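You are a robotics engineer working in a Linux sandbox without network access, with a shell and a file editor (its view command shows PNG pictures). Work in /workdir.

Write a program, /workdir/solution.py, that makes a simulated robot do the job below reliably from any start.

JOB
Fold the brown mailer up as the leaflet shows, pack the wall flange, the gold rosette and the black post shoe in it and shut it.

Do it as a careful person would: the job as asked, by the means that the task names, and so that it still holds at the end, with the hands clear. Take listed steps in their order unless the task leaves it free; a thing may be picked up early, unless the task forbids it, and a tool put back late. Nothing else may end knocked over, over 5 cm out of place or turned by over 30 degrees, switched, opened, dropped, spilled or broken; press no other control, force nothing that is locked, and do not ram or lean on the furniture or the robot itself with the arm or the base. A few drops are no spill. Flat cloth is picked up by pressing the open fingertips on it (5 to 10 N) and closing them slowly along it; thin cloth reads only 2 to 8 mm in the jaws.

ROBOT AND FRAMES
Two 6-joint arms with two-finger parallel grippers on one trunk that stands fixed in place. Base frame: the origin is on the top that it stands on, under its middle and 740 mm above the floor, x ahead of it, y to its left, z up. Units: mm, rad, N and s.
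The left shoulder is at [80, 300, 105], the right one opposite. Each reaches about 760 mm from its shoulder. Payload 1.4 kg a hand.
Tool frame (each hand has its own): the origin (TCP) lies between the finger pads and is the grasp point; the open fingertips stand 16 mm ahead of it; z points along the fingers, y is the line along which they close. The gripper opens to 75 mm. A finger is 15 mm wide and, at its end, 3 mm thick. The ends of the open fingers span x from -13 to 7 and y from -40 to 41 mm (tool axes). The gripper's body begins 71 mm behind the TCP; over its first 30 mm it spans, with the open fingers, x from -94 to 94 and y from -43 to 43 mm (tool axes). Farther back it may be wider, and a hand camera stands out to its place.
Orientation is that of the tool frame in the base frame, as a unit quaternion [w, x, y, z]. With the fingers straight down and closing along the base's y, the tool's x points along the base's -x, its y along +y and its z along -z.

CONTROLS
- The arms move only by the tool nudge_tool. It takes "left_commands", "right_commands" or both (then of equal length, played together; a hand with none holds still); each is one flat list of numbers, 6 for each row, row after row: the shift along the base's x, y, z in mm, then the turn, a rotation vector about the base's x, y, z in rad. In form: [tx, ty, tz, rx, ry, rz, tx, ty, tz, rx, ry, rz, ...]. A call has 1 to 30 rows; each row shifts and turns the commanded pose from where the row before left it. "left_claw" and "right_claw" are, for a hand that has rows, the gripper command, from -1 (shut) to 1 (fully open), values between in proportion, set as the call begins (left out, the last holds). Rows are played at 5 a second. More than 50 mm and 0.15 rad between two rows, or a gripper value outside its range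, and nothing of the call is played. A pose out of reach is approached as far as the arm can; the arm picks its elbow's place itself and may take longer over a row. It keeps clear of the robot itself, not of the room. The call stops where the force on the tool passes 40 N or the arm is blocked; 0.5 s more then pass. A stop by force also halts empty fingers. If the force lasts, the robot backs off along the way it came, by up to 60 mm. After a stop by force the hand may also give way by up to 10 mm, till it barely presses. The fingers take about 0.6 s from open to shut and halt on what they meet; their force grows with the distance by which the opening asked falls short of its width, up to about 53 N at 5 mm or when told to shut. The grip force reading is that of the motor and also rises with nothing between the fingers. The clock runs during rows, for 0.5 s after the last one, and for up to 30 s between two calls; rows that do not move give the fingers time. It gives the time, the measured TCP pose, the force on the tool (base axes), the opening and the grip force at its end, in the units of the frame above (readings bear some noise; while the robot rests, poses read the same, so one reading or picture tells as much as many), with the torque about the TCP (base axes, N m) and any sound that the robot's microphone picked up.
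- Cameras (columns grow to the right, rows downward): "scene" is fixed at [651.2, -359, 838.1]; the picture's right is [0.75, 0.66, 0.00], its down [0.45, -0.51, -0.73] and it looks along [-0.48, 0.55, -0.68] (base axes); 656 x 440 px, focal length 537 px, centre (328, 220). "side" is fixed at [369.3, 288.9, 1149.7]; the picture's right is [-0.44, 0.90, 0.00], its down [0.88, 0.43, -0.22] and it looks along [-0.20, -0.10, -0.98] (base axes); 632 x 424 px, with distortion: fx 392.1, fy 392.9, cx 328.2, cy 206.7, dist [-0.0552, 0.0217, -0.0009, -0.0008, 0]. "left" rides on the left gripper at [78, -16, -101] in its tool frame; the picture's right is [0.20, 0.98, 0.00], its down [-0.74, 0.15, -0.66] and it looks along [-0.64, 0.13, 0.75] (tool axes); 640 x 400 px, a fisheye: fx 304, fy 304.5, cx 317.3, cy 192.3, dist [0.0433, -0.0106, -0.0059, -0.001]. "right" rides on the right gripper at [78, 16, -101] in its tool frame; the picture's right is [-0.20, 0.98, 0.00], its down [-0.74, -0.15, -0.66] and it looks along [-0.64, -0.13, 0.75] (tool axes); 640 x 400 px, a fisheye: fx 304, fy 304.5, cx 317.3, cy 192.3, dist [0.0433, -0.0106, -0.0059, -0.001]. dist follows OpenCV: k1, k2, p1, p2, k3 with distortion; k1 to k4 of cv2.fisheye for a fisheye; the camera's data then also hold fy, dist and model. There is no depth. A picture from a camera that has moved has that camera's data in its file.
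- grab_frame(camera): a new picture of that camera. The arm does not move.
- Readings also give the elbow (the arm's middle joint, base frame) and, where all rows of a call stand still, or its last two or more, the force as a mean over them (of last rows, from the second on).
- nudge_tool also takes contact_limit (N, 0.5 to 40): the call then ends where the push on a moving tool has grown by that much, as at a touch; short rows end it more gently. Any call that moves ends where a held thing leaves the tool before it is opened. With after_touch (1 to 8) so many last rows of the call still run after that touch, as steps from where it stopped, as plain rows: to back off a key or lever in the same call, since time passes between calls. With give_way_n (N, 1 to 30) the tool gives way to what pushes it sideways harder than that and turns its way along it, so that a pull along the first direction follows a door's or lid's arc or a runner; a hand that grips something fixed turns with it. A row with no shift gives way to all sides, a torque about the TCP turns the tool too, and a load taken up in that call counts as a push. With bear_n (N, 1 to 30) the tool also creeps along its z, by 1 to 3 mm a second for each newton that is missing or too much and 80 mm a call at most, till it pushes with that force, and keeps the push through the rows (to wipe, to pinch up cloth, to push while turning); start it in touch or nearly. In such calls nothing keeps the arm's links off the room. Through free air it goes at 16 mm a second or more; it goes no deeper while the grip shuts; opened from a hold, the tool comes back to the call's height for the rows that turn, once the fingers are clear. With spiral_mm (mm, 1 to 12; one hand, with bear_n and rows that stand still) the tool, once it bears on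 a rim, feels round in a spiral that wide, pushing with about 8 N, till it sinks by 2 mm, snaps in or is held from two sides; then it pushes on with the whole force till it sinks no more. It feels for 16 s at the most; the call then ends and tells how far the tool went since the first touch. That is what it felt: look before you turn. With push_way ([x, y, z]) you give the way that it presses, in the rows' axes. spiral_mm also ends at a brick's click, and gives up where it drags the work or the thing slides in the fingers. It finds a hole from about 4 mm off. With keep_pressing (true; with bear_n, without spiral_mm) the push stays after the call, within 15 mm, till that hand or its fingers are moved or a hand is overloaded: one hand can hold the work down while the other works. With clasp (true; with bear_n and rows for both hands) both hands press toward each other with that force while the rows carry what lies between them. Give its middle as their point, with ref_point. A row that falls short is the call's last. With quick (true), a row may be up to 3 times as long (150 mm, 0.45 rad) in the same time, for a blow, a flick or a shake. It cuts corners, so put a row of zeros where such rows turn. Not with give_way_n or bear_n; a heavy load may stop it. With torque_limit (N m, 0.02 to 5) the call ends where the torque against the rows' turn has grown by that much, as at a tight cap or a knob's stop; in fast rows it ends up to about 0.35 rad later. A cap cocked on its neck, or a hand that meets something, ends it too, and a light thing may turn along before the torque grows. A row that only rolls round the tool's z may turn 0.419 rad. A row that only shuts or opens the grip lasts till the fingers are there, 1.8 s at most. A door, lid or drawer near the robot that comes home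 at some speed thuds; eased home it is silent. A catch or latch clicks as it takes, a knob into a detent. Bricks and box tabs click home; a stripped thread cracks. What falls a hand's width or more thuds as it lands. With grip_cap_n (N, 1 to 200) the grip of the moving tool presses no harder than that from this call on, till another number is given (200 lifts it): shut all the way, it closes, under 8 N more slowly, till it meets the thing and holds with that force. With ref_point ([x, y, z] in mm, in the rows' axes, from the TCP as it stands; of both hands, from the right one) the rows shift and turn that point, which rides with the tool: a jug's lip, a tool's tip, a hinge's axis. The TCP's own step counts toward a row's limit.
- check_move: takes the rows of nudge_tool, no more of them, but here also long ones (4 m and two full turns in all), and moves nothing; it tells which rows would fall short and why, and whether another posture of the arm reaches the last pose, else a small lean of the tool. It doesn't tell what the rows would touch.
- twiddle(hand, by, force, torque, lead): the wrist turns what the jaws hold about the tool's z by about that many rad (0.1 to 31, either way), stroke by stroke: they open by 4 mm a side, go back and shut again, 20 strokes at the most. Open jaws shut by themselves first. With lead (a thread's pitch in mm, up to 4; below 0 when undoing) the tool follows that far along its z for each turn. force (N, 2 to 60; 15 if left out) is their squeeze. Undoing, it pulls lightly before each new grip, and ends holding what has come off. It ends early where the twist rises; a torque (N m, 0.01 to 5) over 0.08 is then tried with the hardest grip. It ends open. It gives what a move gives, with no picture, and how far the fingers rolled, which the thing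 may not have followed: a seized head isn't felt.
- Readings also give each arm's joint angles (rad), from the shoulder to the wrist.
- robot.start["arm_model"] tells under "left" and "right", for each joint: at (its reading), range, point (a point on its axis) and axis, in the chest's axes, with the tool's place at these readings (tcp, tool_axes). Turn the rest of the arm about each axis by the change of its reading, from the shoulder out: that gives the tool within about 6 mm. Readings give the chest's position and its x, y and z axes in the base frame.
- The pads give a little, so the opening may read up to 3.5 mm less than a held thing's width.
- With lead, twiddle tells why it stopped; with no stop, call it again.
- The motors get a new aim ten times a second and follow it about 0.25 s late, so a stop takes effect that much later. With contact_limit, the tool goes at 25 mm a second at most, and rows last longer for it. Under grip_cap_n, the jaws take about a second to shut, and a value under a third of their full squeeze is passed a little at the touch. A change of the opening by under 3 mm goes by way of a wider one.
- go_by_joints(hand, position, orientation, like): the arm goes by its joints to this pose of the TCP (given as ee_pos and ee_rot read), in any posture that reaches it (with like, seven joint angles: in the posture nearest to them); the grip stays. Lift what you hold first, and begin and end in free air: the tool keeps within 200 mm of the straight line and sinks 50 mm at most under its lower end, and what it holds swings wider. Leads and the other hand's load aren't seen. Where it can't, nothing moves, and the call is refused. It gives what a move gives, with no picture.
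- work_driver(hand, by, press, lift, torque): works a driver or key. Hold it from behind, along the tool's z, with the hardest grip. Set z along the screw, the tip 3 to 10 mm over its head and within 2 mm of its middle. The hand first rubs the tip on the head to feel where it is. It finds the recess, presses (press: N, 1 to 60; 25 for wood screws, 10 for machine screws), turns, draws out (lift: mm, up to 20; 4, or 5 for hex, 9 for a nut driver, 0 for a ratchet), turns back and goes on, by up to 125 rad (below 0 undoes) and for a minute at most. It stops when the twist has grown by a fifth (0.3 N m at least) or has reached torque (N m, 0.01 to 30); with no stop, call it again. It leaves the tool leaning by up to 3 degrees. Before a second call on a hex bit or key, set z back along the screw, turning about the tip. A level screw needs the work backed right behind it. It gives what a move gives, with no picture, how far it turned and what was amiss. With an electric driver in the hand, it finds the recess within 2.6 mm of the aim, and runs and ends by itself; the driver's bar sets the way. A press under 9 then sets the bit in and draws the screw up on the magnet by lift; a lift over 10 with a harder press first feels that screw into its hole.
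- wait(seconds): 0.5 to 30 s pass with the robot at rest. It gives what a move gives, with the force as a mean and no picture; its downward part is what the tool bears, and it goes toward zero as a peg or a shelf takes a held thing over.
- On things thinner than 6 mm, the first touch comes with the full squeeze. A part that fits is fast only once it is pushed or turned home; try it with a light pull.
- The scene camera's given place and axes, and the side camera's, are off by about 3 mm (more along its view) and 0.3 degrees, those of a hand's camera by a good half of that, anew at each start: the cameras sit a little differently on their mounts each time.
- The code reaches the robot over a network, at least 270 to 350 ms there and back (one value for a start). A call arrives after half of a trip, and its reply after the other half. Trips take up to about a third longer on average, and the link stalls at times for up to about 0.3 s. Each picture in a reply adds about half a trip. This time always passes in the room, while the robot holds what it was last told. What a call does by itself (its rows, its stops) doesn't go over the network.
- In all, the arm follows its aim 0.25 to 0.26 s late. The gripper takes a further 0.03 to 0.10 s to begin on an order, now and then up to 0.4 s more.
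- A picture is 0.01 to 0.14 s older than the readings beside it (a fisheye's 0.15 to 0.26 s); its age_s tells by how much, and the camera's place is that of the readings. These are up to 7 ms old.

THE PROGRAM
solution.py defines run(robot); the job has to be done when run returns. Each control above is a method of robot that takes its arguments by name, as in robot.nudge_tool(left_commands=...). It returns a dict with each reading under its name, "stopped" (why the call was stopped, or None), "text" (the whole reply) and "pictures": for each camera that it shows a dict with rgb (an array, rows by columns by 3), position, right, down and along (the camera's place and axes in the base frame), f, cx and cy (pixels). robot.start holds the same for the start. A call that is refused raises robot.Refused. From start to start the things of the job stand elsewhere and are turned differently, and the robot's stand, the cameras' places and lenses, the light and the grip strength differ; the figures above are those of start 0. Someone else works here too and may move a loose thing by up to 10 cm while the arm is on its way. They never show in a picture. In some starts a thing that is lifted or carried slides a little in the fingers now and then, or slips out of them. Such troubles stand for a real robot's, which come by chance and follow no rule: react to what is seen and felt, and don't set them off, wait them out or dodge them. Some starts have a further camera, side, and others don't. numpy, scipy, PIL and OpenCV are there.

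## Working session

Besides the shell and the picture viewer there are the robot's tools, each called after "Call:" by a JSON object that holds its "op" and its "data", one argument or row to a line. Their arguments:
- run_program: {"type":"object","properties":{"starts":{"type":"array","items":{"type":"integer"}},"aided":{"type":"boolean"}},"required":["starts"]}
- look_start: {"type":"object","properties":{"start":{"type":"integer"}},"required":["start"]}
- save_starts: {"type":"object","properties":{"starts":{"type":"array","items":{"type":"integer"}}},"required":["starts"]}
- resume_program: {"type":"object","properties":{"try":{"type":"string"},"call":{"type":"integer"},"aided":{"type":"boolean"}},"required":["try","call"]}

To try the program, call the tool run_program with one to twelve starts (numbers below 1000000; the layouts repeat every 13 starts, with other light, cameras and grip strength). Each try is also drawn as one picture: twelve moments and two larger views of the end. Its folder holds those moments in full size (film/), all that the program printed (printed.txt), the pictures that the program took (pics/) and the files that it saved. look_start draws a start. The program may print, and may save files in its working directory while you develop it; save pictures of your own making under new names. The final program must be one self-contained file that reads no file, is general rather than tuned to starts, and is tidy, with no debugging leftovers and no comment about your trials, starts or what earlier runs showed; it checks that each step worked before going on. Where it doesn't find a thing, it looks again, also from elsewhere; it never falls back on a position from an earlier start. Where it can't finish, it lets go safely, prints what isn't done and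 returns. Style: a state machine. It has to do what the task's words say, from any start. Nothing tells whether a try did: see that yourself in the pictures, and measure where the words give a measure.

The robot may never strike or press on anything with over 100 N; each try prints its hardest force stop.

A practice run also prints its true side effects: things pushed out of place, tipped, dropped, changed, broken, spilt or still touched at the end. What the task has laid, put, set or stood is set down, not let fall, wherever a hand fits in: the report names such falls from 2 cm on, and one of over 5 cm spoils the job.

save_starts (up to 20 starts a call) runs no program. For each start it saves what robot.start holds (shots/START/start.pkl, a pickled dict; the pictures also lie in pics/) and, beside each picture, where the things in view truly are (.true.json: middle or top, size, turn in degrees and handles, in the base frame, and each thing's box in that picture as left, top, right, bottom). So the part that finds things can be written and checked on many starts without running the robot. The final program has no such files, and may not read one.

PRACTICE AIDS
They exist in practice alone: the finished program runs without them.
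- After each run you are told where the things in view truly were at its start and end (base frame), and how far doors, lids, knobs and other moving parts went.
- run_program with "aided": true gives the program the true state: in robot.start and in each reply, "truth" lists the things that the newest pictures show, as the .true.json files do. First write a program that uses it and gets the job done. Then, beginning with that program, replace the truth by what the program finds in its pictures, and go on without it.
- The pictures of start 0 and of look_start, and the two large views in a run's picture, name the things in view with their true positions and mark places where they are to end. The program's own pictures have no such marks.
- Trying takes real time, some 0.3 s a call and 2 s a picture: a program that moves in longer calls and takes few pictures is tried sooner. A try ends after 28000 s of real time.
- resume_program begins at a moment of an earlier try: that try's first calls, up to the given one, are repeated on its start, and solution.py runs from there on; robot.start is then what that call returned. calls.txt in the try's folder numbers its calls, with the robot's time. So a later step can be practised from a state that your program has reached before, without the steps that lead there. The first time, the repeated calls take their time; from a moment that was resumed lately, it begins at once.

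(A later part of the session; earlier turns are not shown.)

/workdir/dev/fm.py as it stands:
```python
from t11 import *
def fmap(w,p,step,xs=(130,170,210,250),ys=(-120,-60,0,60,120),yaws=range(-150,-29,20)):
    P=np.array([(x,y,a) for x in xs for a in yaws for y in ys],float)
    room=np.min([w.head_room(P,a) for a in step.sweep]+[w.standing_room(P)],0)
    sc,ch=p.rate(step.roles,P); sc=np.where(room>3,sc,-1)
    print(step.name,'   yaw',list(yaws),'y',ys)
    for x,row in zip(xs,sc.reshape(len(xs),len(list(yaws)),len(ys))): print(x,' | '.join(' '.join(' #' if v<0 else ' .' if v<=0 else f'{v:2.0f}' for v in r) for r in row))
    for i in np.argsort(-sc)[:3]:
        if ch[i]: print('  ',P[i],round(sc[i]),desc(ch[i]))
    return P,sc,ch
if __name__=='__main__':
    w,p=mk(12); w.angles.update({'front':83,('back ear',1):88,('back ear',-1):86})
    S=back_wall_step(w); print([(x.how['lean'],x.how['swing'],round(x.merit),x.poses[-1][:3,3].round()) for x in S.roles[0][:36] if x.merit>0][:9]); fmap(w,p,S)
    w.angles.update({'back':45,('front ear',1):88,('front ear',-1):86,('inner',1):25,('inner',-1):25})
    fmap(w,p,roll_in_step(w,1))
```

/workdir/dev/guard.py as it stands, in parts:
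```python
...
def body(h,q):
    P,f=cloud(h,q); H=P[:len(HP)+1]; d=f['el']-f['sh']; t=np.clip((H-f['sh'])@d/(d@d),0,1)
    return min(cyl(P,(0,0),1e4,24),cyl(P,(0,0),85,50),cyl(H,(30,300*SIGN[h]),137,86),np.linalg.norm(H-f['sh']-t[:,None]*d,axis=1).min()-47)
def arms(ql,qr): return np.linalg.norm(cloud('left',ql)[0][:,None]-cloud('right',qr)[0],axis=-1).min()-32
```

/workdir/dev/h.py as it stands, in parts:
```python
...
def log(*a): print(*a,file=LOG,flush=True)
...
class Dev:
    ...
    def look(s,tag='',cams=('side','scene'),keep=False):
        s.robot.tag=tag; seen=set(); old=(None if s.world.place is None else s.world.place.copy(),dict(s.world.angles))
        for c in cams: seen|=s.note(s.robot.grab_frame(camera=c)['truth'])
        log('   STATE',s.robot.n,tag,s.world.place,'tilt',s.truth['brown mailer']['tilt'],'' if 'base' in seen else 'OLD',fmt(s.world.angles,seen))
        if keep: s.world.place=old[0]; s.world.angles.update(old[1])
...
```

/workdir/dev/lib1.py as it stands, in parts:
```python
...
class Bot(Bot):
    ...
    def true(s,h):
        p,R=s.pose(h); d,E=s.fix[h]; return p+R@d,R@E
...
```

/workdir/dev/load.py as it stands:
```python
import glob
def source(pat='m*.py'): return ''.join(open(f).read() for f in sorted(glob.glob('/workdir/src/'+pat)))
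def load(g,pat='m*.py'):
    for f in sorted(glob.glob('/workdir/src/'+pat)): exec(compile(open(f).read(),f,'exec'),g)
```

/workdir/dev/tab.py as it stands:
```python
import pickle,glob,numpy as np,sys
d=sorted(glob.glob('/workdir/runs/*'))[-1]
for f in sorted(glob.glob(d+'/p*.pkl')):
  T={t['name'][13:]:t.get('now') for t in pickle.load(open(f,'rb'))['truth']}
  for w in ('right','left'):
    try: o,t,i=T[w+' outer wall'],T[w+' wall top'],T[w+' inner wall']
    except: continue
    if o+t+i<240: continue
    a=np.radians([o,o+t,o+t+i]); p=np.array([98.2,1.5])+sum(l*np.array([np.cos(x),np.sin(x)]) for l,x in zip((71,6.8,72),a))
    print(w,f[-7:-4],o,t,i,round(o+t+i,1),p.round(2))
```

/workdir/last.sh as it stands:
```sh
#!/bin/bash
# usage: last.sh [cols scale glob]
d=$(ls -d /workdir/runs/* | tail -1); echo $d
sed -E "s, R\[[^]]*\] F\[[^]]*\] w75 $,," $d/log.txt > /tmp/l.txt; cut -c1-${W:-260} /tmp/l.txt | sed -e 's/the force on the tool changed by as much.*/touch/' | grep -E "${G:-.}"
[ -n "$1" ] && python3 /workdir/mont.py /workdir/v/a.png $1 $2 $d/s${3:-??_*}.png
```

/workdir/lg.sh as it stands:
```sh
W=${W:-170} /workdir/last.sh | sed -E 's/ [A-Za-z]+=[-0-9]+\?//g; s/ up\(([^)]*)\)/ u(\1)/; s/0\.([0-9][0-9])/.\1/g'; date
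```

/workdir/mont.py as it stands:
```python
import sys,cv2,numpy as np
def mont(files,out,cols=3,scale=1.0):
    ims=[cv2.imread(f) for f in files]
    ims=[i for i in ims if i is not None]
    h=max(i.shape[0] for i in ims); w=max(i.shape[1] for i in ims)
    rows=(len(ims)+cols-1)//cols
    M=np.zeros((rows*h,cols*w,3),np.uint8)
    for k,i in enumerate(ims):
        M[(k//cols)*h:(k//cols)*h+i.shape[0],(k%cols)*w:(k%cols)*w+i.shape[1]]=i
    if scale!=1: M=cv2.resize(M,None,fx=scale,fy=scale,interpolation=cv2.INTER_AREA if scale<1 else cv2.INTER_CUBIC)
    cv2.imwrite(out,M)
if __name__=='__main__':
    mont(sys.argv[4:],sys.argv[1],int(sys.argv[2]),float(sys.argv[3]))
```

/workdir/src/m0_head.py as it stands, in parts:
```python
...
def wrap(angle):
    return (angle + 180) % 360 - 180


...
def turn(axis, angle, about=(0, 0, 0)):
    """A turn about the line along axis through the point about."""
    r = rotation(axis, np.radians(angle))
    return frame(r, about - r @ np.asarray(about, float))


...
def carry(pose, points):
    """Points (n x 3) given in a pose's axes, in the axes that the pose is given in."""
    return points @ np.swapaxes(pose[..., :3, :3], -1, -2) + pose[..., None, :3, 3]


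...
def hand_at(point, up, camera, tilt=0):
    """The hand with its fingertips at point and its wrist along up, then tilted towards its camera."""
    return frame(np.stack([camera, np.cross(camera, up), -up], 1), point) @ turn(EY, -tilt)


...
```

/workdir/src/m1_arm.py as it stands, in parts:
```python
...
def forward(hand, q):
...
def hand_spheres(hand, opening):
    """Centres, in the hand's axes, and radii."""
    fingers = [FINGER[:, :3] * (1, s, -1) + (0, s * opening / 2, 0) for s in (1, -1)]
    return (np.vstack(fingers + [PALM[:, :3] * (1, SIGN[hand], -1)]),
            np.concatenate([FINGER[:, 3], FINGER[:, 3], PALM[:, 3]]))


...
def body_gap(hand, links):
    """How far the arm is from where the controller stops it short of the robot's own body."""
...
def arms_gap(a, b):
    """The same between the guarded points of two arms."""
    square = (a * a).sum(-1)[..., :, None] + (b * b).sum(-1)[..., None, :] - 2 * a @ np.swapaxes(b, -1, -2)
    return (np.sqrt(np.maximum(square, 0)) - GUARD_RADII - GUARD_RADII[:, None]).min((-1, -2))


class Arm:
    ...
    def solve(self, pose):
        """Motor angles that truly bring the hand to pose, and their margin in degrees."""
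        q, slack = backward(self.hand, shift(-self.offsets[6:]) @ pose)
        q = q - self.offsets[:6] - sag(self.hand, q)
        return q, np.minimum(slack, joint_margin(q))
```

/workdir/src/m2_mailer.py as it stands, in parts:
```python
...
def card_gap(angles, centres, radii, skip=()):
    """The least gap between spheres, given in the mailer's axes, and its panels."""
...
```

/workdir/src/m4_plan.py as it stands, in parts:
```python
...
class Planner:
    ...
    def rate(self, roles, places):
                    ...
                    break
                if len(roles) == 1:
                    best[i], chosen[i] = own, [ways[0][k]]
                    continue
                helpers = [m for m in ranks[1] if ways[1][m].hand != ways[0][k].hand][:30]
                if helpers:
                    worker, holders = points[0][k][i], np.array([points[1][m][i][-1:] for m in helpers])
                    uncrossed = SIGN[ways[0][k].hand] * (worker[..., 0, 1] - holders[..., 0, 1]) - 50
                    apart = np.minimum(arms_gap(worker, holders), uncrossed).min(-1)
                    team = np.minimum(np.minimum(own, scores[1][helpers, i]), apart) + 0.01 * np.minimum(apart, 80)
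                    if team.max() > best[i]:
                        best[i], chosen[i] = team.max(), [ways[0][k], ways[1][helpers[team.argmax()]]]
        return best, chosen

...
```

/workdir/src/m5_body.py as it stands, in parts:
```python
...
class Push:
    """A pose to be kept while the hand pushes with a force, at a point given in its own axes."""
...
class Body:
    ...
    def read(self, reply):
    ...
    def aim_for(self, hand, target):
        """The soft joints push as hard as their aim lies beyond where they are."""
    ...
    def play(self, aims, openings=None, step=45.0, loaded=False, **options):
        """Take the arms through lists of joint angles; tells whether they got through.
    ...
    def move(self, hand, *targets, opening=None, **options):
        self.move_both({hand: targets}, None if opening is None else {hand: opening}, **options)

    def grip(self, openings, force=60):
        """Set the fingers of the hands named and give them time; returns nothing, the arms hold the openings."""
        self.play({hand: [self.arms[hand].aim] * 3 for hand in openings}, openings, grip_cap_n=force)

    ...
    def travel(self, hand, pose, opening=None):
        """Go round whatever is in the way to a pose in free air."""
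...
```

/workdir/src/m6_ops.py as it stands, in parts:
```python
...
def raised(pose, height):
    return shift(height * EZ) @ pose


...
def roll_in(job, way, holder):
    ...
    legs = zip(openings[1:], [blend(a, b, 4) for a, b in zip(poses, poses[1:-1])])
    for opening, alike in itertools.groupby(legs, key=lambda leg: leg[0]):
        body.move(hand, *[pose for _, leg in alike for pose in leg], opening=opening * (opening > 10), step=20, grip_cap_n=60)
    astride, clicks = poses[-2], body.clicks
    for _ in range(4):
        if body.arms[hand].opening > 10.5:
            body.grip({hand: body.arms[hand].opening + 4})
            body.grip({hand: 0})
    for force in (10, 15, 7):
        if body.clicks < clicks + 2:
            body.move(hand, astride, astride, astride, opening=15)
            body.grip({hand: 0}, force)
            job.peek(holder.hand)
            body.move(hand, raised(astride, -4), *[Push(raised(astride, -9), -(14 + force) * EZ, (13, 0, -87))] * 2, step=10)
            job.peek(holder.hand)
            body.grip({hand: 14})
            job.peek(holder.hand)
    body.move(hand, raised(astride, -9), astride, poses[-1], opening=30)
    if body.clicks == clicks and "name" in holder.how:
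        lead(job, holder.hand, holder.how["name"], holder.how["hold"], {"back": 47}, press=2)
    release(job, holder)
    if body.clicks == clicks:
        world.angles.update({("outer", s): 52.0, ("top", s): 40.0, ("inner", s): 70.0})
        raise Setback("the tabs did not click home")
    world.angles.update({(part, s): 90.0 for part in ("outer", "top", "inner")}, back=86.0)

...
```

Call:
{"op": "resume_program", "data": {
  "try": "050_start12",
  "call": 400,
  "aided": true
}}

```text
start 12: the program ran to its end; ended at 1003 s after 82 calls; force stops 0; side effects: none; picture: runs/063_start12/film.png
truly, at the start (base frame, mm): brown mailer middle [132.0, -75.0, 2.0], turned -97.0 degrees; wall flange middle [171.0, -455.0, 24.0], turned -122.0 degrees; brown mailer inside top [136.0, -76.0, 3.0], turned -97.0 degrees; gold rosette middle [243.0, -500.0, 24.0], turned -122.0 degrees; black post shoe middle [315.0, -545.0, 23.0], turned -122.0 degrees; order board middle [243.0, -500.0, 8.0], turned -122.0 degrees; brown mailer left lid wing middle [326.0, 16.0, 2.0], turned to 0.0 degrees (shut 90.0, open 0.0); brown mailer left inner wall middle [157.0, 134.0, 2.0], turned to 0.0 degrees (shut 90.0, open 0.0); brown mailer left back ear middle [236.0, 33.0, 2.0], turned to 0.0 degrees (shut 90.0, open 0.0); brown mailer left wall top middle [152.0, 96.0, 2.0], turned to 0.0 degrees (shut 90.0, open 0.0); brown mailer left outer wall middle [148.0, 58.0, 2.0], turned to -0.0 degrees (shut 90.0, open 0.0); brown mailer right inner wall middle [108.0, -285.0, 2.0], turned to 0.0 degrees (shut 90.0, open 0.0); brown mailer right wall top middle [112.0, -247.0, 2.0], turned to 0.0 degrees (shut 90.0, open 0.0); brown mailer lid middle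 [314.0, -97.0, 2.0], turned to -0.0 degrees (shut 90.0, open 0.0); brown mailer tuck flap middle [400.0, -107.0, 2.0], turned to -0.0 degrees (shut 90.0, open 0.0); leaflet middle [540.0, -106.0, 133.0], turned -89.0 degrees
truly, at the end (base frame, mm): brown mailer middle [220.0, 6.0, 2.0], turned -87.0 degrees; wall flange middle [171.0, -455.0, 24.0], turned -122.0 degrees; brown mailer inside top [224.0, 6.0, 3.0], turned -87.0 degrees; gold rosette middle [243.0, -500.0, 24.0], turned -122.0 degrees; black post shoe middle [315.0, -545.0, 23.0], turned -122.0 degrees; order board middle [243.0, -500.0, 8.0], turned -122.0 degrees; brown mailer left lid wing middle [285.0, 122.0, 126.0], turned to 0.4 degrees (shut 90.0, open 0.0); brown mailer right wall top middle [225.0, -89.0, 73.0], turned to 89.0 degrees (shut 90.0, open 0.0); brown mailer right outer wall middle [225.0, -93.0, 37.0], turned to 89.6 degrees (shut 90.0, open 0.0); brown mailer right lid wing middle [295.0, -104.0, 127.0], turned to 0.5 degrees (shut 90.0, open 0.0); brown mailer right inner wall middle [225.0, -86.0, 38.0], turned to 90.4 degrees (shut 90.0, open 0.0); brown mailer left wall top middle [216.0, 101.0, 73.0], turned to 90.1 degrees (shut 90.0, open 0.0); brown mailer right back ear middle [260.0, -88.0, 38.0], turned to 89.5 degrees (shut 90.0, open 0.0); brown mailer left outer wall middle [216.0, 104.0, 37.0], turned to 89.6 degrees (shut 90.0, open 0.0); brown mailer left inner wall middle [216.0, 97.0, 38.0], turned to 89.3 degrees (shut 90.0, open 0.0); brown mailer left front ear middle [183.0, 99.0, 37.0], turned to 89.5 degrees (shut 90.0, open 0.0)
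truly, parts that move: brown mailer left lid wing turns from 90 (shut) to 0 (open) degrees: 0 at the start, 0 to 0.5 on the way, 0.4 at the end; brown mailer left inner wall turns from 90 (shut) to 0 (open) degrees: 0 at the start, 0 to 107.8 on the way, 89.3 at the end; brown mailer left back ear turns from 90 (shut) to 0 (open) degrees: 0 at the start, 0 to 90.1 on the way, 89.5 at the end; brown mailer left wall top turns from 90 (shut) to 0 (open) degrees: 0 at the start, -0.9 to 90.8 on the way, 90.1 at the end; brown mailer left outer wall turns from 90 (shut) to 0 (open) degrees: -0 at the start, -0 to 90.4 on the way, 89.6 at the end; brown mailer right inner wall turns from 90 (shut) to 0 (open) degrees: 0 at the start, 0 to 132.8 on the way, 90.4 at the end; brown mailer right wall top turns from 90 (shut) to 0 (open) degrees: 0 at the start, -0.6 to 91.2 on the way, 89 at the end; brown mailer lid turns from 90 (shut) to 0 (open) degrees: -0 at the start, -0.5 to -0 on the way, -0.3 at the end
```

```bash
cd /workdir; ./lg.sh | tail -n +19; cd dev; python3 tab.py
```

```text
20 R (89,24,30.5)(97,24,30.4) u(-.00,-.67,.74) F(-0,2,-1) w8.2 g56 
21 R (83,22,31.4)(98,22,31.1) u(.01,-.67,.74) F(1,1,-0) w15.3 g1 
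22 R (86,22,31.3)(98,22,31.1) u(.00,-.67,.74) F(1,0,2) w11.9 g7 
   STATE 23 p [223.   3. -87.] tilt 0  back=88 RFe=90 RBe=90 Ro=90 Rt=53 Ri=123 LFe=87 LBe=88
24 R (93,19,17.5)(102,19,17.6) u(-.02,-.66,.75) F(-1,0,20) w9.0 g9 
   STATE 25 p [223.   3. -87.] tilt 0  back=88 RFe=90 RBe=90 Ro=90 Rt=63 Ri=116 LFe=87 LBe=88
26 R (89,20,17.6)(103,19,17.7) u(-.02,-.66,.75) F(-3,1,18) w13.7 g0 
   STATE 27 p [223.   3. -87.] tilt 0  back=88 RFe=90 RBe=90 Ro=90 Rt=66 Ri=109 LFe=87 LBe=88
28 R (83,18,26.7)(98,18,26.5) u(.00,-.65,.76) F(-0,-1,-2) w15.3 g1 
29 R (88,17,27.2)(96,17,27.1) u(-.00,-.66,.75) F(-2,2,-0) w8.7 g32 
   STATE 30 p [223.   4. -88.] tilt 0  back=88 RFe=90 RBe=90 Ro=90 Rt=59 Ri=120 LFe=87 LBe=88
31 R (94,16,18.9)(103,16,19.0) u(-.02,-.66,.75) F(-1,-6,26) w8.6 g31 
   STATE 32 p [223.   4. -87.] tilt 0  back=88 RFe=90 RBe=90 Ro=90 Rt=61 Ri=119 LFe=87 LBe=88
33 R (91,13,12.4)(104,13,12.6) u(-.02,-.64,.77) F(-2,-1,24) w13.6 g0 {'heard': 'click, click'}
   STATE 34 p [223.   4. -87.] tilt 0  back=88 RFe=90 RBe=90 Ro=90 Rt=91 Ri=89 LFe=87 LBe=88
35 R (80,-28,78.2)(111,-28,78.2) u(.00,-.65,.76) F(1,1,-1) w30.5 g0 
36 L (-100,25,49.3)(-98,25,49.3) u(-.06,-.72,.69) F(3,1,0) w1.7 g57 
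37 L (-111,25,49.5)(-87,23,49.6) u(-.06,-.72,.69) F(-1,1,0) w23.9 g0 
38 L (-114,-7,80.0)(-91,-9,80.2) u(-.07,-.71,.70) F(-0,0,-2) w23.9 g0 
   STATE 42 f [223.   4. -87.] tilt 0  back=84 RFe=90 RBe=90 Ro=90 Rt=91 Ri=88 LFe=87 LBe=87
   WAY roll in a side wall [1.6] left m11 s=-1 [-252.   38.    6.] | right m0  [ 95. -15.  44.] 0.1s
43 L (-438,118,154.2)(-416,128,154.4) u(.17,-.38,.91) F(-1,1,1) w23.9 g0 
44 L (-442,120,151.3)(-421,130,151.4) u(.18,-.38,.91) F(0,0,0) w23.9 g0 
45 R (74,-46,75.5)(111,-46,75.1) u(.01,-.78,.63) F(-0,0,1) w36.5 g0 
   STATE 46 c [223.   4. -87.] tilt 0  front=87 back=84 RFe=90 RBe=90 Ro=90 Rt=91 Ri=88 LFe=87
48 R (75,-14,46.8)(111,-14,46.6) u(-.00,-.77,.64) F(1,-1,2) w36.5 g0 
49 R (88,-14,46.3)(97,-14,46.2) u(.00,-.77,.63) F(3,1,0) w9.2 g32 
50 R (88,-13,46.3)(97,-13,46.2) u(.00,-.77,.63) F(-0,-1,1) w9.1 g39 
51 R (91,-16,44.6)(100,-16,44.6) u(.00,-.77,.64) F(-3,1,10) w9.1 g39 
52 L (-274,40,49.4)(-274,40,49.4) u(-.71,-.01,.71) F(-0,0,0) w0.0 g43 
   STATE 53 c [222.   6. -87.] tilt 0  front=87 back=84 RFe=90 RBe=90 Ro=90 Rt=90 Ri=90 Li=14
55 L (-169,19,98.4)(-169,19,98.4) u(-.43,-.65,.63) F(-1,1,1) w0.0 g43 
56 L (-143,19,59.7)(-87,18,98.5) u(-.43,-.65,.62) F(-3,0,0) w68.0 g0 
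57 L (-103,20,50.7)(-48,20,80.1) u(-.36,-.66,.66) F(-3,0,0) w62.3 g2 
58 L (-101,21,31.4)(-54,20,47.8) u(-.25,-.66,.71) F(-1,0,2) w50.0 g1 
59 L (-100,21,28.2)(-70,21,33.3) u(-.13,-.66,.74) F(-0,-1,1) w29.9 g1 
60 L (-97,21,31.2)(-89,21,31.4) u(-.02,-.66,.75) F(1,1,2) w8.3 g45 
61 L (-102,20,28.2)(-88,20,28.3) u(-.01,-.66,.75) F(-0,-0,-0) w14.6 g0 
62 L (-98,19,28.1)(-89,19,28.3) u(-.02,-.65,.76) F(1,1,2) w9.1 g19 
   STATE 63 p [222.   5. -87.] tilt 0  front=87 back=84 RFe=90 RBe=90 Ro=90 Rt=90 Ri=90 LFe=90 LBe=90 Lo=90 Lt=76 Li=104
64 L (-101,17,20.5)(-92,17,20.4) u(-.01,-.66,.75) F(0,-7,24) w9.3 g20 {'heard': 'click, click'}
   STATE 65 p [222.   5. -87.] tilt 0  front=87 back=84 RFe=90 RBe=90 Ro=90 Rt=90 Ri=90 LFe=90 LBe=90 Lo=90 Lt=80 Li=100
66 L (-105,15,16.0)(-91,15,15.8) u(.01,-.65,.76) F(1,-2,21) w14.0 g2 
   STATE 67 p [222.   5. -87.] tilt 0  front=87 back=84 RFe=90 RBe=90 Ro=90 Rt=90 Ri=90 LFe=90 LBe=90 Lo=90 Lt=91 Li=89
68 L (-113,-29,75.8)(-83,-29,75.7) u(.00,-.64,.77) F(-2,1,-2) w30.4 g0 
69 R (91,-13,46.6)(100,-13,46.5) u(.00,-.77,.63) F(-1,0,-1) w9.1 g39 
70 R (77,-14,46.5)(113,-14,46.3) u(.00,-.77,.63) F(0,0,0) w35.9 g0 
71 R (78,-48,74.9)(114,-48,74.7) u(.00,-.78,.63) F(1,2,-2) w35.9 g0 
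   STATE 75 f [220.   6. -87.] tilt 0  front=87 back=84 RFe=90 RBe=90 Ro=90 Rt=89 Ri=90 LFe=90 LBe=90 Lo=90 Lt=90 Li=89
76 L (-445,121,150.5)(-417,133,150.7) u(.18,-.39,.90) F(1,-0,2) w30.4 g0 
77 R (435,91,152.4)(466,72,152.5) u(-.22,-.37,.90) F(-0,1,2) w35.9 g0 
   STATE 79 parked [220.   6. -87.] tilt 0  back=84 RBe=90 Ro=90 Rt=89 Ri=90 LBe=90 Lo=90 Lt=90 Li=89
80 R (430,-36,82.2)(472,-98,82.0) u(-.35,-.24,.90) F(1,1,1) w74.7 g0 {'right hand out of reach, approached as far as the arm can': "row 5 (row 5: the arm would meet t
STOP Setback('the arm was stopped on its way') [('h.py', 73), ('solution.py', 15), ('m5_body.py', 122)]
   STATE 82 stop [220.   6. -87.] tilt 0  back=84 RFe=90 RBe=90 Ro=90 Rt=89 Ri=90 LBe=90 Lo=90 Lt=90
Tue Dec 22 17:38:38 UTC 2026
right 023 90.4 52.8 122.9 266.1 [87.36  4.74]
right 025 90.2 63.3 116.5 270.0 [91.87  3.53]
right 027 89.7 66.4 108.7 264.8 [85.83  3.55]
right 030 90.4 59.4 120.2 270.0 [91.83  3.92]
right 032 90.3 60.7 118.9 269.9 [91.76  3.8 ]
right 034 89.6 91.2 88.6 269.4 [91.14  0.41]
right 039 89.6 90.9 88.5 269.0 [90.64  0.45]
right 040 89.6 90.9 88.5 269.0 [90.64  0.45]
right 041 89.6 90.9 88.5 269.0 [90.64  0.45]
right 042 89.6 90.9 88.5 269.0 [90.64  0.45]
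right 046 89.6 90.9 88.5 269.0 [90.64  0.45]
right 053 89.7 90.3 90.1 270.1 [91.9  0.5]
right 063 90.0 90.3 90.1 270.4 [91.9   0.47]
left 063 89.8 76.2 104.0 270.0 [91.85  2.14]
right 065 90.0 90.3 90.1 270.4 [91.9   0.47]
left 065 89.7 80.4 99.9 270.0 [91.87  1.67]
right 067 89.9 90.3 90.1 270.3 [91.9   0.48]
left 067 89.7 90.8 89.3 269.8 [91.52  0.44]
right 072 89.6 89.0 90.4 269.0 [90.64  0.68]
left 072 89.6 90.1 89.3 269.0 [90.64  0.54]
right 073 89.6 89.0 90.4 269.0 [90.64  0.68]
left 073 89.6 90.1 89.3 269.0 [90.64  0.54]
right 074 89.6 89.0 90.4 269.0 [90.64  0.68]
left 074 89.6 90.1 89.3 269.0 [90.64  0.54]
right 075 89.6 89.0 90.4 269.0 [90.64  0.68]
left 075 89.6 90.1 89.3 269.0 [90.64  0.54]
right 078 89.6 89.0 90.4 269.0 [90.64  0.68]
left 078 89.6 90.1 89.3 269.0 [90.64  0.54]
right 079 89.6 89.0 90.4 269.0 [90.64  0.68]
left 079 89.6 90.1 89.3 269.0 [90.64  0.54]
right 081 89.6 89.0 90.4 269.0 [90.64  0.68]
right 082 89.6 89.0 90.4 269.0 [90.64  0.68]
```

```bash
cd /workdir; grep -h "would meet" runs/06[13]*/log.txt | cut -c1-330; grep -rh "would meet" runs/*/log.txt | grep -o "would meet[^\"';)]*" | sort | uniq -c | sort -rn | head; ls runs/059*/*part*; python3 mont.py v/a.png 3 0.8 runs/059*/*part*.png; python3 - <<'E'
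import json,glob
for t in json.load(open('/workdir/shots/12/pics/000_side.true.json' if glob.glob('/workdir/shots/12/pics/000_side.true.json') else glob.glob('/workdir/shots/12/pics/*.true.json')[0]))['things']:
    if 'mailer ' not in t['name'] or 'inside' in t['name']: print(t)
E
```

```text
94 R (426,-16,80.5)(474,-74,80.0) up(-0.30,-0.26,0.92) F(-0,0,0) w75.0 g0 {'right hand out of reach, approached as far as the arm can': "row 12 (row 12: the arm would meet the robot's body; short by 15.0 mm and 0.052 rad)"}
80 R (430,-36,82.2)(472,-98,82.0) up(-0.35,-0.24,0.90) F(1,1,1) w74.7 g0 {'right hand out of reach, approached as far as the arm can': "row 5 (row 5: the arm would meet the robot's body; short by 12.0 mm and 0.035 rad)"}
     31 would meet the robot
     28 would meet the other arm
{'name': 'brown mailer', 'centre': [132.0, -75.0, 2.0], 'size': [196.0, 113.0, 3.0], 'yaw': -97.0, 'tilt': 0, 'foot_top_z': [0.0, 3.0], 'box': [263, 245, 363, 324]}
{'name': 'wall flange', 'centre': [171.0, -455.0, 24.0], 'size': [54.0, 54.0, 17.0], 'yaw': -122.0, 'tilt': 0, 'foot_top_z': [15.0, 32.0], 'box': [433, 180, 448, 200]}
{'name': 'brown mailer inside', 'top': [136.0, -76.0, 3.0], 'size': [152.0, 86.0], 'yaw': -97.0}
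{'name': 'gold rosette', 'centre': [243.0, -500.0, 24.0], 'size': [50.0, 50.0, 17.0], 'yaw': -122.0, 'tilt': 0, 'foot_top_z': [15.0, 32.0], 'box': [432, 149, 454, 169]}
{'name': 'black post shoe', 'centre': [315.0, -545.0, 23.0], 'size': [48.0, 48.0, 16.0], 'yaw': -122.0, 'tilt': 0, 'foot_top_z': [15.0, 31.0], 'box': [431, 119, 452, 138]}
{'name': 'order board', 'centre': [243.0, -500.0, 8.0], 'size': [110.0, 260.0, 15.0], 'yaw': -122.0, 'tilt': 0, 'foot_top_z': [0.0, 15.0], 'box': [419, 114, 468, 213]}
{'name': 'leaflet', 'centre': [540.0, -106.0, 133.0], 'size': [420.0, 193.0, 265.0], 'yaw': -89.0, 'tilt': 0, 'foot_top_z': [0.0, 265.0], 'box': [121, 17, 337, 208]}ls: cannot access 'runs/059*/*part*': No such file or directory
[ WARN:0@0.008] global loadsave.cpp:275 findDecoder imread_('runs/059*/*part*.png'): can't open/read file: check file path/integrity
Traceback (most recent call last):
  File "/workdir/mont.py", line 13, in <module>
    mont(sys.argv[4:],sys.argv[1],int(sys.argv[2]),float(sys.argv[3]))
    ~~~~^^^^^^^^^^^^^^^^^^^^^^^^^^^^^^^^^^^^^^^^^^^^^^^^^^^^^^^^^^^^^^
  File "/workdir/mont.py", line 5, in mont
    h=max(i.shape[0] for i in ims); w=max(i.shape[1] for i in ims)
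ValueError: max() iterable argument is empty
```

View /workdir/v/a.png

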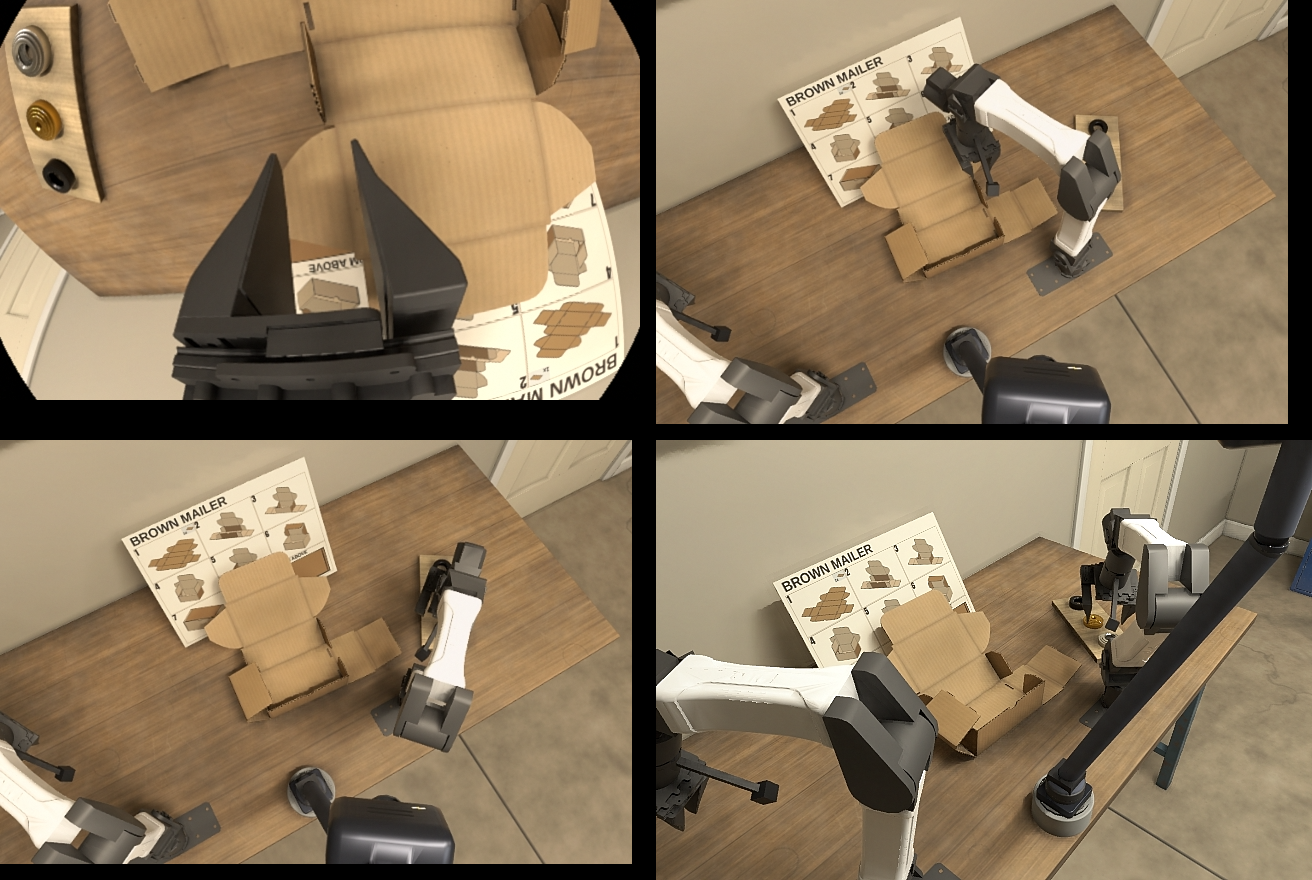

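```bash
cd /workdir; python3 - <<'E'
s=open('src/m6_ops.py').read()
a=s.index('''    for force in (10, 15, 7):'''); b=s.index("    body.move(hand, raised(astride, -9), astride, poses[-1], opening=30)")
s=s[:a]+'''    pressing = body.aim_for(hand, Push(raised(astride, -9), -27 * EZ, (13, 0, -87)))
    for _ in range(4):
        if body.clicks < clicks + 2:
            body.move(hand, *[raised(astride, -2)] * 3, opening=15)
            body.grip({hand: 0}, 12)
            body.play({hand: [pressing] * 5}, step=10)
            body.grip({hand: 14})
'''+s[b:]
open('src/m6_ops.py','w').write(s)
s=open('src/m4_plan.py').read()
s=s.replace("apart = np.minimum(arms_gap(worker, holders), uncrossed).min(-1)","apart = np.minimum(arms_gap(worker, holders) + 12, uncrossed).min(-1)")
open('src/m4_plan.py','w').write(s)
E
cat > solution.py <<'E'
import sys; sys.path.insert(0,'/workdir/dev')
from h import *
@guarded
def run(j):
    j.look('a',('side','scene'))
    w=j.world; w.angles.update({'front':87,'back':84}); w.angles.update({(p,s):90 for p in ('outer','top','inner','front ear','back ear') for s in (1,-1)})
    for n,D,H in (('wall flange',54,17),('gold rosette',50,17),('black post shoe',48,16)):
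        c=vec(*j.truth[n]['centre']); c[2]=15
        for tilt,up,wid in ((55,8,75),(20,25,75)):
            best=None
            for hd in range(0,360,15):
                d=vec(cos(hd),sin(hd),0); P=hand_at(c+up*EZ+(35 if tilt>50 else 0)*d,EZ,d,tilt)
                q,m=j.body.arms[RIGHT].solve(np.array([raised(P,50),P])); m=min(3*m.min(),body_gap(RIGHT,forward(RIGHT,q)).min())
                if tilt>50: m-=60*abs(d@w.board[:3,1])
                if best is None or m>best[0]: best=(m,hd,P)
            log(n,best[:2]); P=best[2]
            try:
                j.body.travel(RIGHT,raised(P,50),75); j.body.move(RIGHT,P); j.look('part',(RIGHT,)); j.body.move(RIGHT,raised(P,50))
            except Setback as e: log(e)
E
```

```text
(no output)
```

Call:
{"op": "resume_program", "data": {
  "try": "063_start12",
  "call": 479,
  "aided": true
}}

```text
start 12: the program ran to its end; ended at 1037 s after 26 calls; force stops 0; side effects: none; picture: runs/064_start12/film.png
truly, at the start (base frame, mm): brown mailer middle [132.0, -75.0, 2.0], turned -97.0 degrees; wall flange middle [171.0, -455.0, 24.0], turned -122.0 degrees; brown mailer inside top [136.0, -76.0, 3.0], turned -97.0 degrees; gold rosette middle [243.0, -500.0, 24.0], turned -122.0 degrees; black post shoe middle [315.0, -545.0, 23.0], turned -122.0 degrees; order board middle [243.0, -500.0, 8.0], turned -122.0 degrees; brown mailer left lid wing middle [326.0, 16.0, 2.0], turned to 0.0 degrees (shut 90.0, open 0.0); brown mailer left inner wall middle [157.0, 134.0, 2.0], turned to 0.0 degrees (shut 90.0, open 0.0); brown mailer left back ear middle [236.0, 33.0, 2.0], turned to 0.0 degrees (shut 90.0, open 0.0); brown mailer left wall top middle [152.0, 96.0, 2.0], turned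 to 0.0 degrees (shut 90.0, open 0.0); brown mailer left outer wall middle [148.0, 58.0, 2.0], turned to -0.0 degrees (shut 90.0, open 0.0); brown mailer right inner wall middle [108.0, -285.0, 2.0], turned to 0.0 degrees (shut 90.0, open 0.0); brown mailer right wall top middle [112.0, -247.0, 2.0], turned to 0.0 degrees (shut 90.0, open 0.0); brown mailer lid middle [314.0, -97.0, 2.0], turned to -0.0 degrees (shut 90.0, open 0.0); brown mailer tuck flap middle [400.0, -107.0, 2.0], turned to -0.0 degrees (shut 90.0, open 0.0); leaflet middle [540.0, -106.0, 133.0], turned -89.0 degrees
truly, at the end (base frame, mm): brown mailer middle [220.0, 6.0, 2.0], turned -87.0 degrees; wall flange middle [171.0, -455.0, 24.0], turned -122.0 degrees; brown mailer inside top [224.0, 6.0, 3.0], turned -87.0 degrees; gold rosette middle [243.0, -500.0, 24.0], turned -122.0 degrees; black post shoe middle [315.0, -545.0, 23.0], turned -122.0 degrees; order board middle [243.0, -500.0, 8.0], turned -122.0 degrees; brown mailer left lid wing middle [285.0, 122.0, 126.0], turned to 0.4 degrees (shut 90.0, open 0.0); brown mailer left wall top middle [216.0, 101.0, 73.0], turned to 90.1 degrees (shut 90.0, open 0.0); brown mailer left back ear middle [251.0, 102.0, 38.0], turned to 89.5 degrees (shut 90.0, open 0.0); brown mailer left outer wall middle [216.0, 104.0, 37.0], turned to 89.6 degrees (shut 90.0, open 0.0); brown mailer left inner wall middle [216.0, 97.0, 38.0], turned to 89.3 degrees (shut 90.0, open 0.0); brown mailer left front ear middle [183.0, 99.0, 37.0], turned to 89.5 degrees (shut 90.0, open 0.0); brown mailer tuck flap middle [300.0, 9.0, 213.0], turned to 0.0 degrees (shut 90.0, open 0.0); brown mailer lid middle [290.0, 9.0, 127.0], turned to -0.3 degrees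 (shut 90.0, open 0.0); brown mailer right lid wing middle [295.0, -104.0, 127.0], turned to 0.5 degrees (shut 90.0, open 0.0)
truly, parts that move: brown mailer left lid wing turns from 90 (shut) to 0 (open) degrees: 0 at the start, 0 to 0.5 on the way, 0.4 at the end; brown mailer left inner wall turns from 90 (shut) to 0 (open) degrees: 0 at the start, 0 to 107.8 on the way, 89.3 at the end; brown mailer left back ear turns from 90 (shut) to 0 (open) degrees: 0 at the start, 0 to 90.1 on the way, 89.5 at the end; brown mailer left wall top turns from 90 (shut) to 0 (open) degrees: 0 at the start, -0.9 to 90.8 on the way, 90.1 at the end; brown mailer left outer wall turns from 90 (shut) to 0 (open) degrees: -0 at the start, -0 to 90.4 on the way, 89.6 at the end; brown mailer right inner wall turns from 90 (shut) to 0 (open) degrees: 0 at the start, 0 to 132.8 on the way, 90.4 at the end; brown mailer right wall top turns from 90 (shut) to 0 (open) degrees: 0 at the start, -0.6 to 91.2 on the way, 89 at the end; brown mailer lid turns from 90 (shut) to 0 (open) degrees: -0 at the start, -0.5 to -0 on the way, -0.3 at the end
```

```bash
cd /workdir; ./lg.sh | grep -v STATE; python3 - <<'E'
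import pickle,glob,cv2,numpy as np,sys
sys.path.insert(0,'/workdir/dev')
from cam import *
d=sorted(glob.glob('/workdir/runs/*'))[-1]; out=[]
for f in sorted(glob.glob(d+'/p*.pkl')):
    p=pickle.load(open(f,'rb'))
    if p['tag']!='part': continue
    out.append(cv2.resize(p['pic']['rgb'][60:260,190:450,::-1],None,fx=2,fy=2,interpolation=cv2.INTER_CUBIC))
out+=[out[0]*0]*(6-len(out))
cv2.imwrite('/workdir/v/a.png',np.vstack([np.hstack(out[0::2]),np.hstack(out[1::2])]))
E
```

```text
/workdir/runs/064_start12
wall flange (np.float64(-7.995247836241926), 75)
3 R (436,-25,70.8)(413,-96,70.6) u(-.78,.25,.58) F(1,-1,0) w75.0 g0 
4 R (437,-25,22.5)(414,-97,22.6) u(-.78,.25,.57) F(-1,0,3) w75.0 g0 
6 R (436,-27,69.1)(413,-99,69.6) u(-.78,.25,.57) F(2,0,-1) w75.0 g0 
wall flange (np.float64(53.89203863154253), 90)
7 R (459,-34,86.9)(455,-109,87.1) u(-.35,.02,.94) F(1,0,1) w75.0 g0 
8 R (460,-35,38.9)(456,-110,38.7) u(-.35,.02,.94) F(1,1,2) w75.0 g0 
10 R (460,-36,85.1)(456,-111,85.6) u(-.35,.02,.94) F(0,1,-0) w75.0 g0 
gold rosette (np.float64(54.963552744213004), 75)
11 R (485,44,71.5)(462,-28,71.5) u(-.78,.25,.57) F(1,-2,-0) w75.0 g0 
12 R (485,44,22.7)(462,-28,22.7) u(-.78,.25,.57) F(0,0,1) w75.0 g0 
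14 R (485,44,68.0)(462,-28,68.4) u(-.78,.25,.57) F(-0,0,-1) w75.0 g0 
gold rosette (np.float64(97.32066570160325), 105)
15 R (497,34,87.1)(513,-39,87.5) u(-.33,-.07,.94) F(0,0,0) w75.0 g0 
16 R (499,34,40.8)(515,-39,40.8) u(-.34,-.07,.94) F(0,0,1) w75.0 g0 
18 R (498,34,86.8)(514,-39,87.1) u(-.34,-.07,.94) F(-1,-1,-2) w75.0 g0 
black post shoe (np.float64(84.86487671502832), 90)
19 R (522,106,72.9)(518,31,72.8) u(-.82,.03,.57) F(-0,1,1) w75.0 g0 
20 R (524,107,23.6)(521,32,23.1) u(-.82,.03,.57) F(-0,1,2) w75.0 g0 
22 R (522,107,69.4)(519,32,69.8) u(-.82,.04,.57) F(1,-1,-1) w75.0 g0 
black post shoe (np.float64(105.98965927944546), 135)
23 R (530,95,88.4)(580,40,88.4) u(-.26,-.23,.94) F(-1,-1,-1) w75.0 g0 
24 R (531,96,40.2)(581,41,40.1) u(-.26,-.24,.94) F(-1,-1,1) w75.0 g0 
26 R (531,95,84.7)(581,40,84.8) u(-.25,-.23,.94) F(-1,-0,-0) w75.0 g0 
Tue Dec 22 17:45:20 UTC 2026
```

View /workdir/v/a.png

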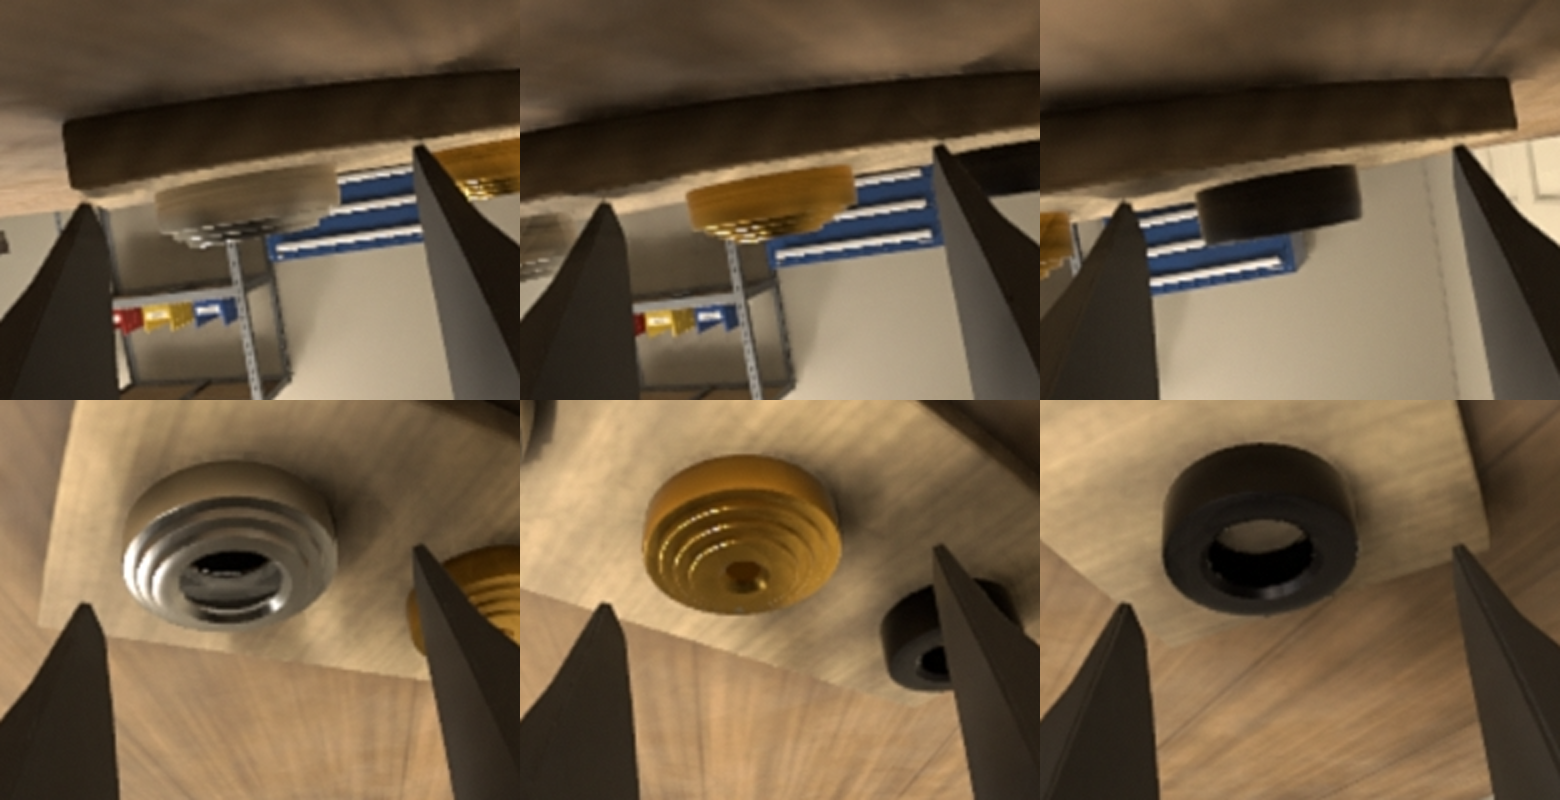

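```bash
cd /workdir/dev; cat > t22.py <<'E'
from bd import *
A=dict.fromkeys(HINGES,90.); A.update({'front':87,'back':84,'lid':0,'tuck':0,('wing',1):0,('wing',-1):0})
for D in (54,48):
  print('D',D)
  c,r=hand_spheres(LEFT,D+5); keep=c[:,2]<-20; c,r=c[keep],r[keep]
  H=np.arange(0,360,7.5); T=np.arange(-10,56,2.5)
  P=np.array([[hand_at(vec(0,0,4+7.5*abs(sin(t))),EZ,vec(cos(h),sin(h),0),t) for t in T] for h in H])
  C=carry(P,c)
  for Y in (-24,-16,-8,0,8,16,24):
    row=[]
    for X in (0,15,25,35,45,55):
        g=card_gap(A,C+(X,Y,0),r,('base',)); k=np.unravel_index(g.argmax(),g.shape); row.append(f'{g.max():4.0f}({wrap(H[k[0]]):4.0f},{T[k[1]]:3.0f})')
    print(f'{Y:4d}',*row)
E
python3 t22.py
```

```text
D 54
 -24    9( -90, 12)    9( -90, 12)    5( -90, 10)   -2( 105, 35)   -4( 112, 38)   -6( 128, 40)
 -16   10( -90, 18)   10( -90, 18)    5( -90, 15)   -2( -98, 25)   -5( 120, 38)   -5( 128, 42)
  -8   10( -90, 22)   10( -90, 22)    6( -98, 22)   -1(  98, 35)   -4( 112, 38)   -5( -15, -5)
   0    9( -90, 28)    9( -90, 28)    6( -98, 28)    0(   8, 20)    0(   8, 20)   -1(  -8,  5)
   8    9( -90, 32)    9( -90, 32)    6( -98, 32)    1(-105, 32)   -3(   8,-10)   -3(   8,-10)
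  16   10( -90, 35)   10( -90, 35)    6( -98, 38)    2(-105, 38)   -2(-128, 40)   -2(-135, 42)
  24   12( -90, 42)   12( -90, 42)    8( -98, 42)    4(-105, 42)    1(-120, 45)   -2(-128, 48)
D 48
 -24    9( -90, 12)    9( -90, 12)    8( -90, 12)   -2( -90,  5)   -4( 112, 38)   -5( 120, 42)
 -16   10( -90, 18)   10( -90, 18)    8( -90, 18)   -0( -98, 22)   -4( 105, 40)   -5( 128, 42)
  -8   10( -90, 22)   10( -90, 22)    8( -90, 22)    1(-105, 25)   -2( -15, -5)   -2( -15, -5)
   0    9( -90, 28)    9( -90, 28)    8( -90, 28)    3(   8, 20)    3(   8, 20)    2(   0, 10)
   8    9( -90, 32)    9( -90, 32)    8( -90, 30)    3(-105, 32)   -0(   8,-10)   -0(   8,-10)
  16   10( -90, 35)   10( -90, 35)    8( -90, 35)    4(-105, 38)   -1(-142, 42)   -1(-142, 42)
  24   12( -90, 42)   12( -90, 42)    8( -90, 40)    5(-105, 42)    1(-112, 45)   -0(-128, 48)
```

```bash
cd /workdir/dev; cat > t22.py <<'E'
from bd import *
A=dict.fromkeys(HINGES,90.); A.update({'front':87,'back':84,'lid':0,'tuck':0,('wing',1):0,('wing',-1):0})
for D in (50,):
 for lean in (10,15,20):
  print('D',D,lean)
  c,r=hand_spheres(LEFT,D+6); keep=c[:,2]<-20; c,r=c[keep],r[keep]
  H=np.arange(-120,-59,7.5); T=np.arange(-10,56,2.5)
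  P=np.array([[turn(EY,-lean,(-D/2,0,3))@hand_at(vec(0,0,5+7.5*abs(sin(t))),EZ,vec(cos(h),sin(h),0),t) for t in T] for h in H])
  C=carry(P,c)
  for Y in (-20,-12,16,24):
    row=[]
    for X in (36,40,44,48,52):
        g=card_gap(A,C+(X,Y,0),r,('base',)); k=np.unravel_index(g.argmax(),g.shape); row.append(f'{g.max():4.0f}({wrap(H[k[0]]):4.0f},{T[k[1]]:3.0f})')
    print(f'{Y:4d}',*row)
E
python3 t22.py
```

```text
D 50 10
 -20    9( -90, 15)    7( -90, 15)    5( -98, 18)    2( -98, 20)   -2( -98, 22)
 -12    9( -90, 20)    7( -90, 18)    5( -98, 20)    2(-105, 20)   -1(-112, 20)
  16   10( -98, 38)    9( -98, 38)    5(-105, 38)    5(-105, 38)    3(-105, 40)
  24   10( -98, 42)    9( -98, 42)    6(-105, 42)    6(-105, 42)    3(-105, 45)
D 50 15
 -20    8( -90, 15)    8( -90, 15)    8( -90, 15)    7( -98, 18)    4( -98, 18)
 -12    8( -90, 20)    8( -90, 20)    8( -90, 20)    7( -98, 22)    5( -98, 22)
  16   10( -90, 35)   10( -90, 35)    9( -98, 38)    8( -98, 38)    5(-105, 38)
  24   11( -90, 42)   10( -98, 42)   10( -98, 42)    7( -98, 42)    6(-105, 42)
D 50 20
 -20    6( -90, 15)    6( -90, 15)    6( -90, 15)    6( -90, 15)    6( -90, 15)
 -12    6( -98, 22)    6( -98, 22)    6( -98, 22)    6( -98, 22)    6( -98, 22)
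  16    9( -90, 38)    9( -90, 38)    9( -90, 38)    9( -90, 38)    9( -98, 38)
  24   11( -90, 42)   11( -90, 42)   11( -90, 42)   10( -98, 42)   10( -98, 42)
```

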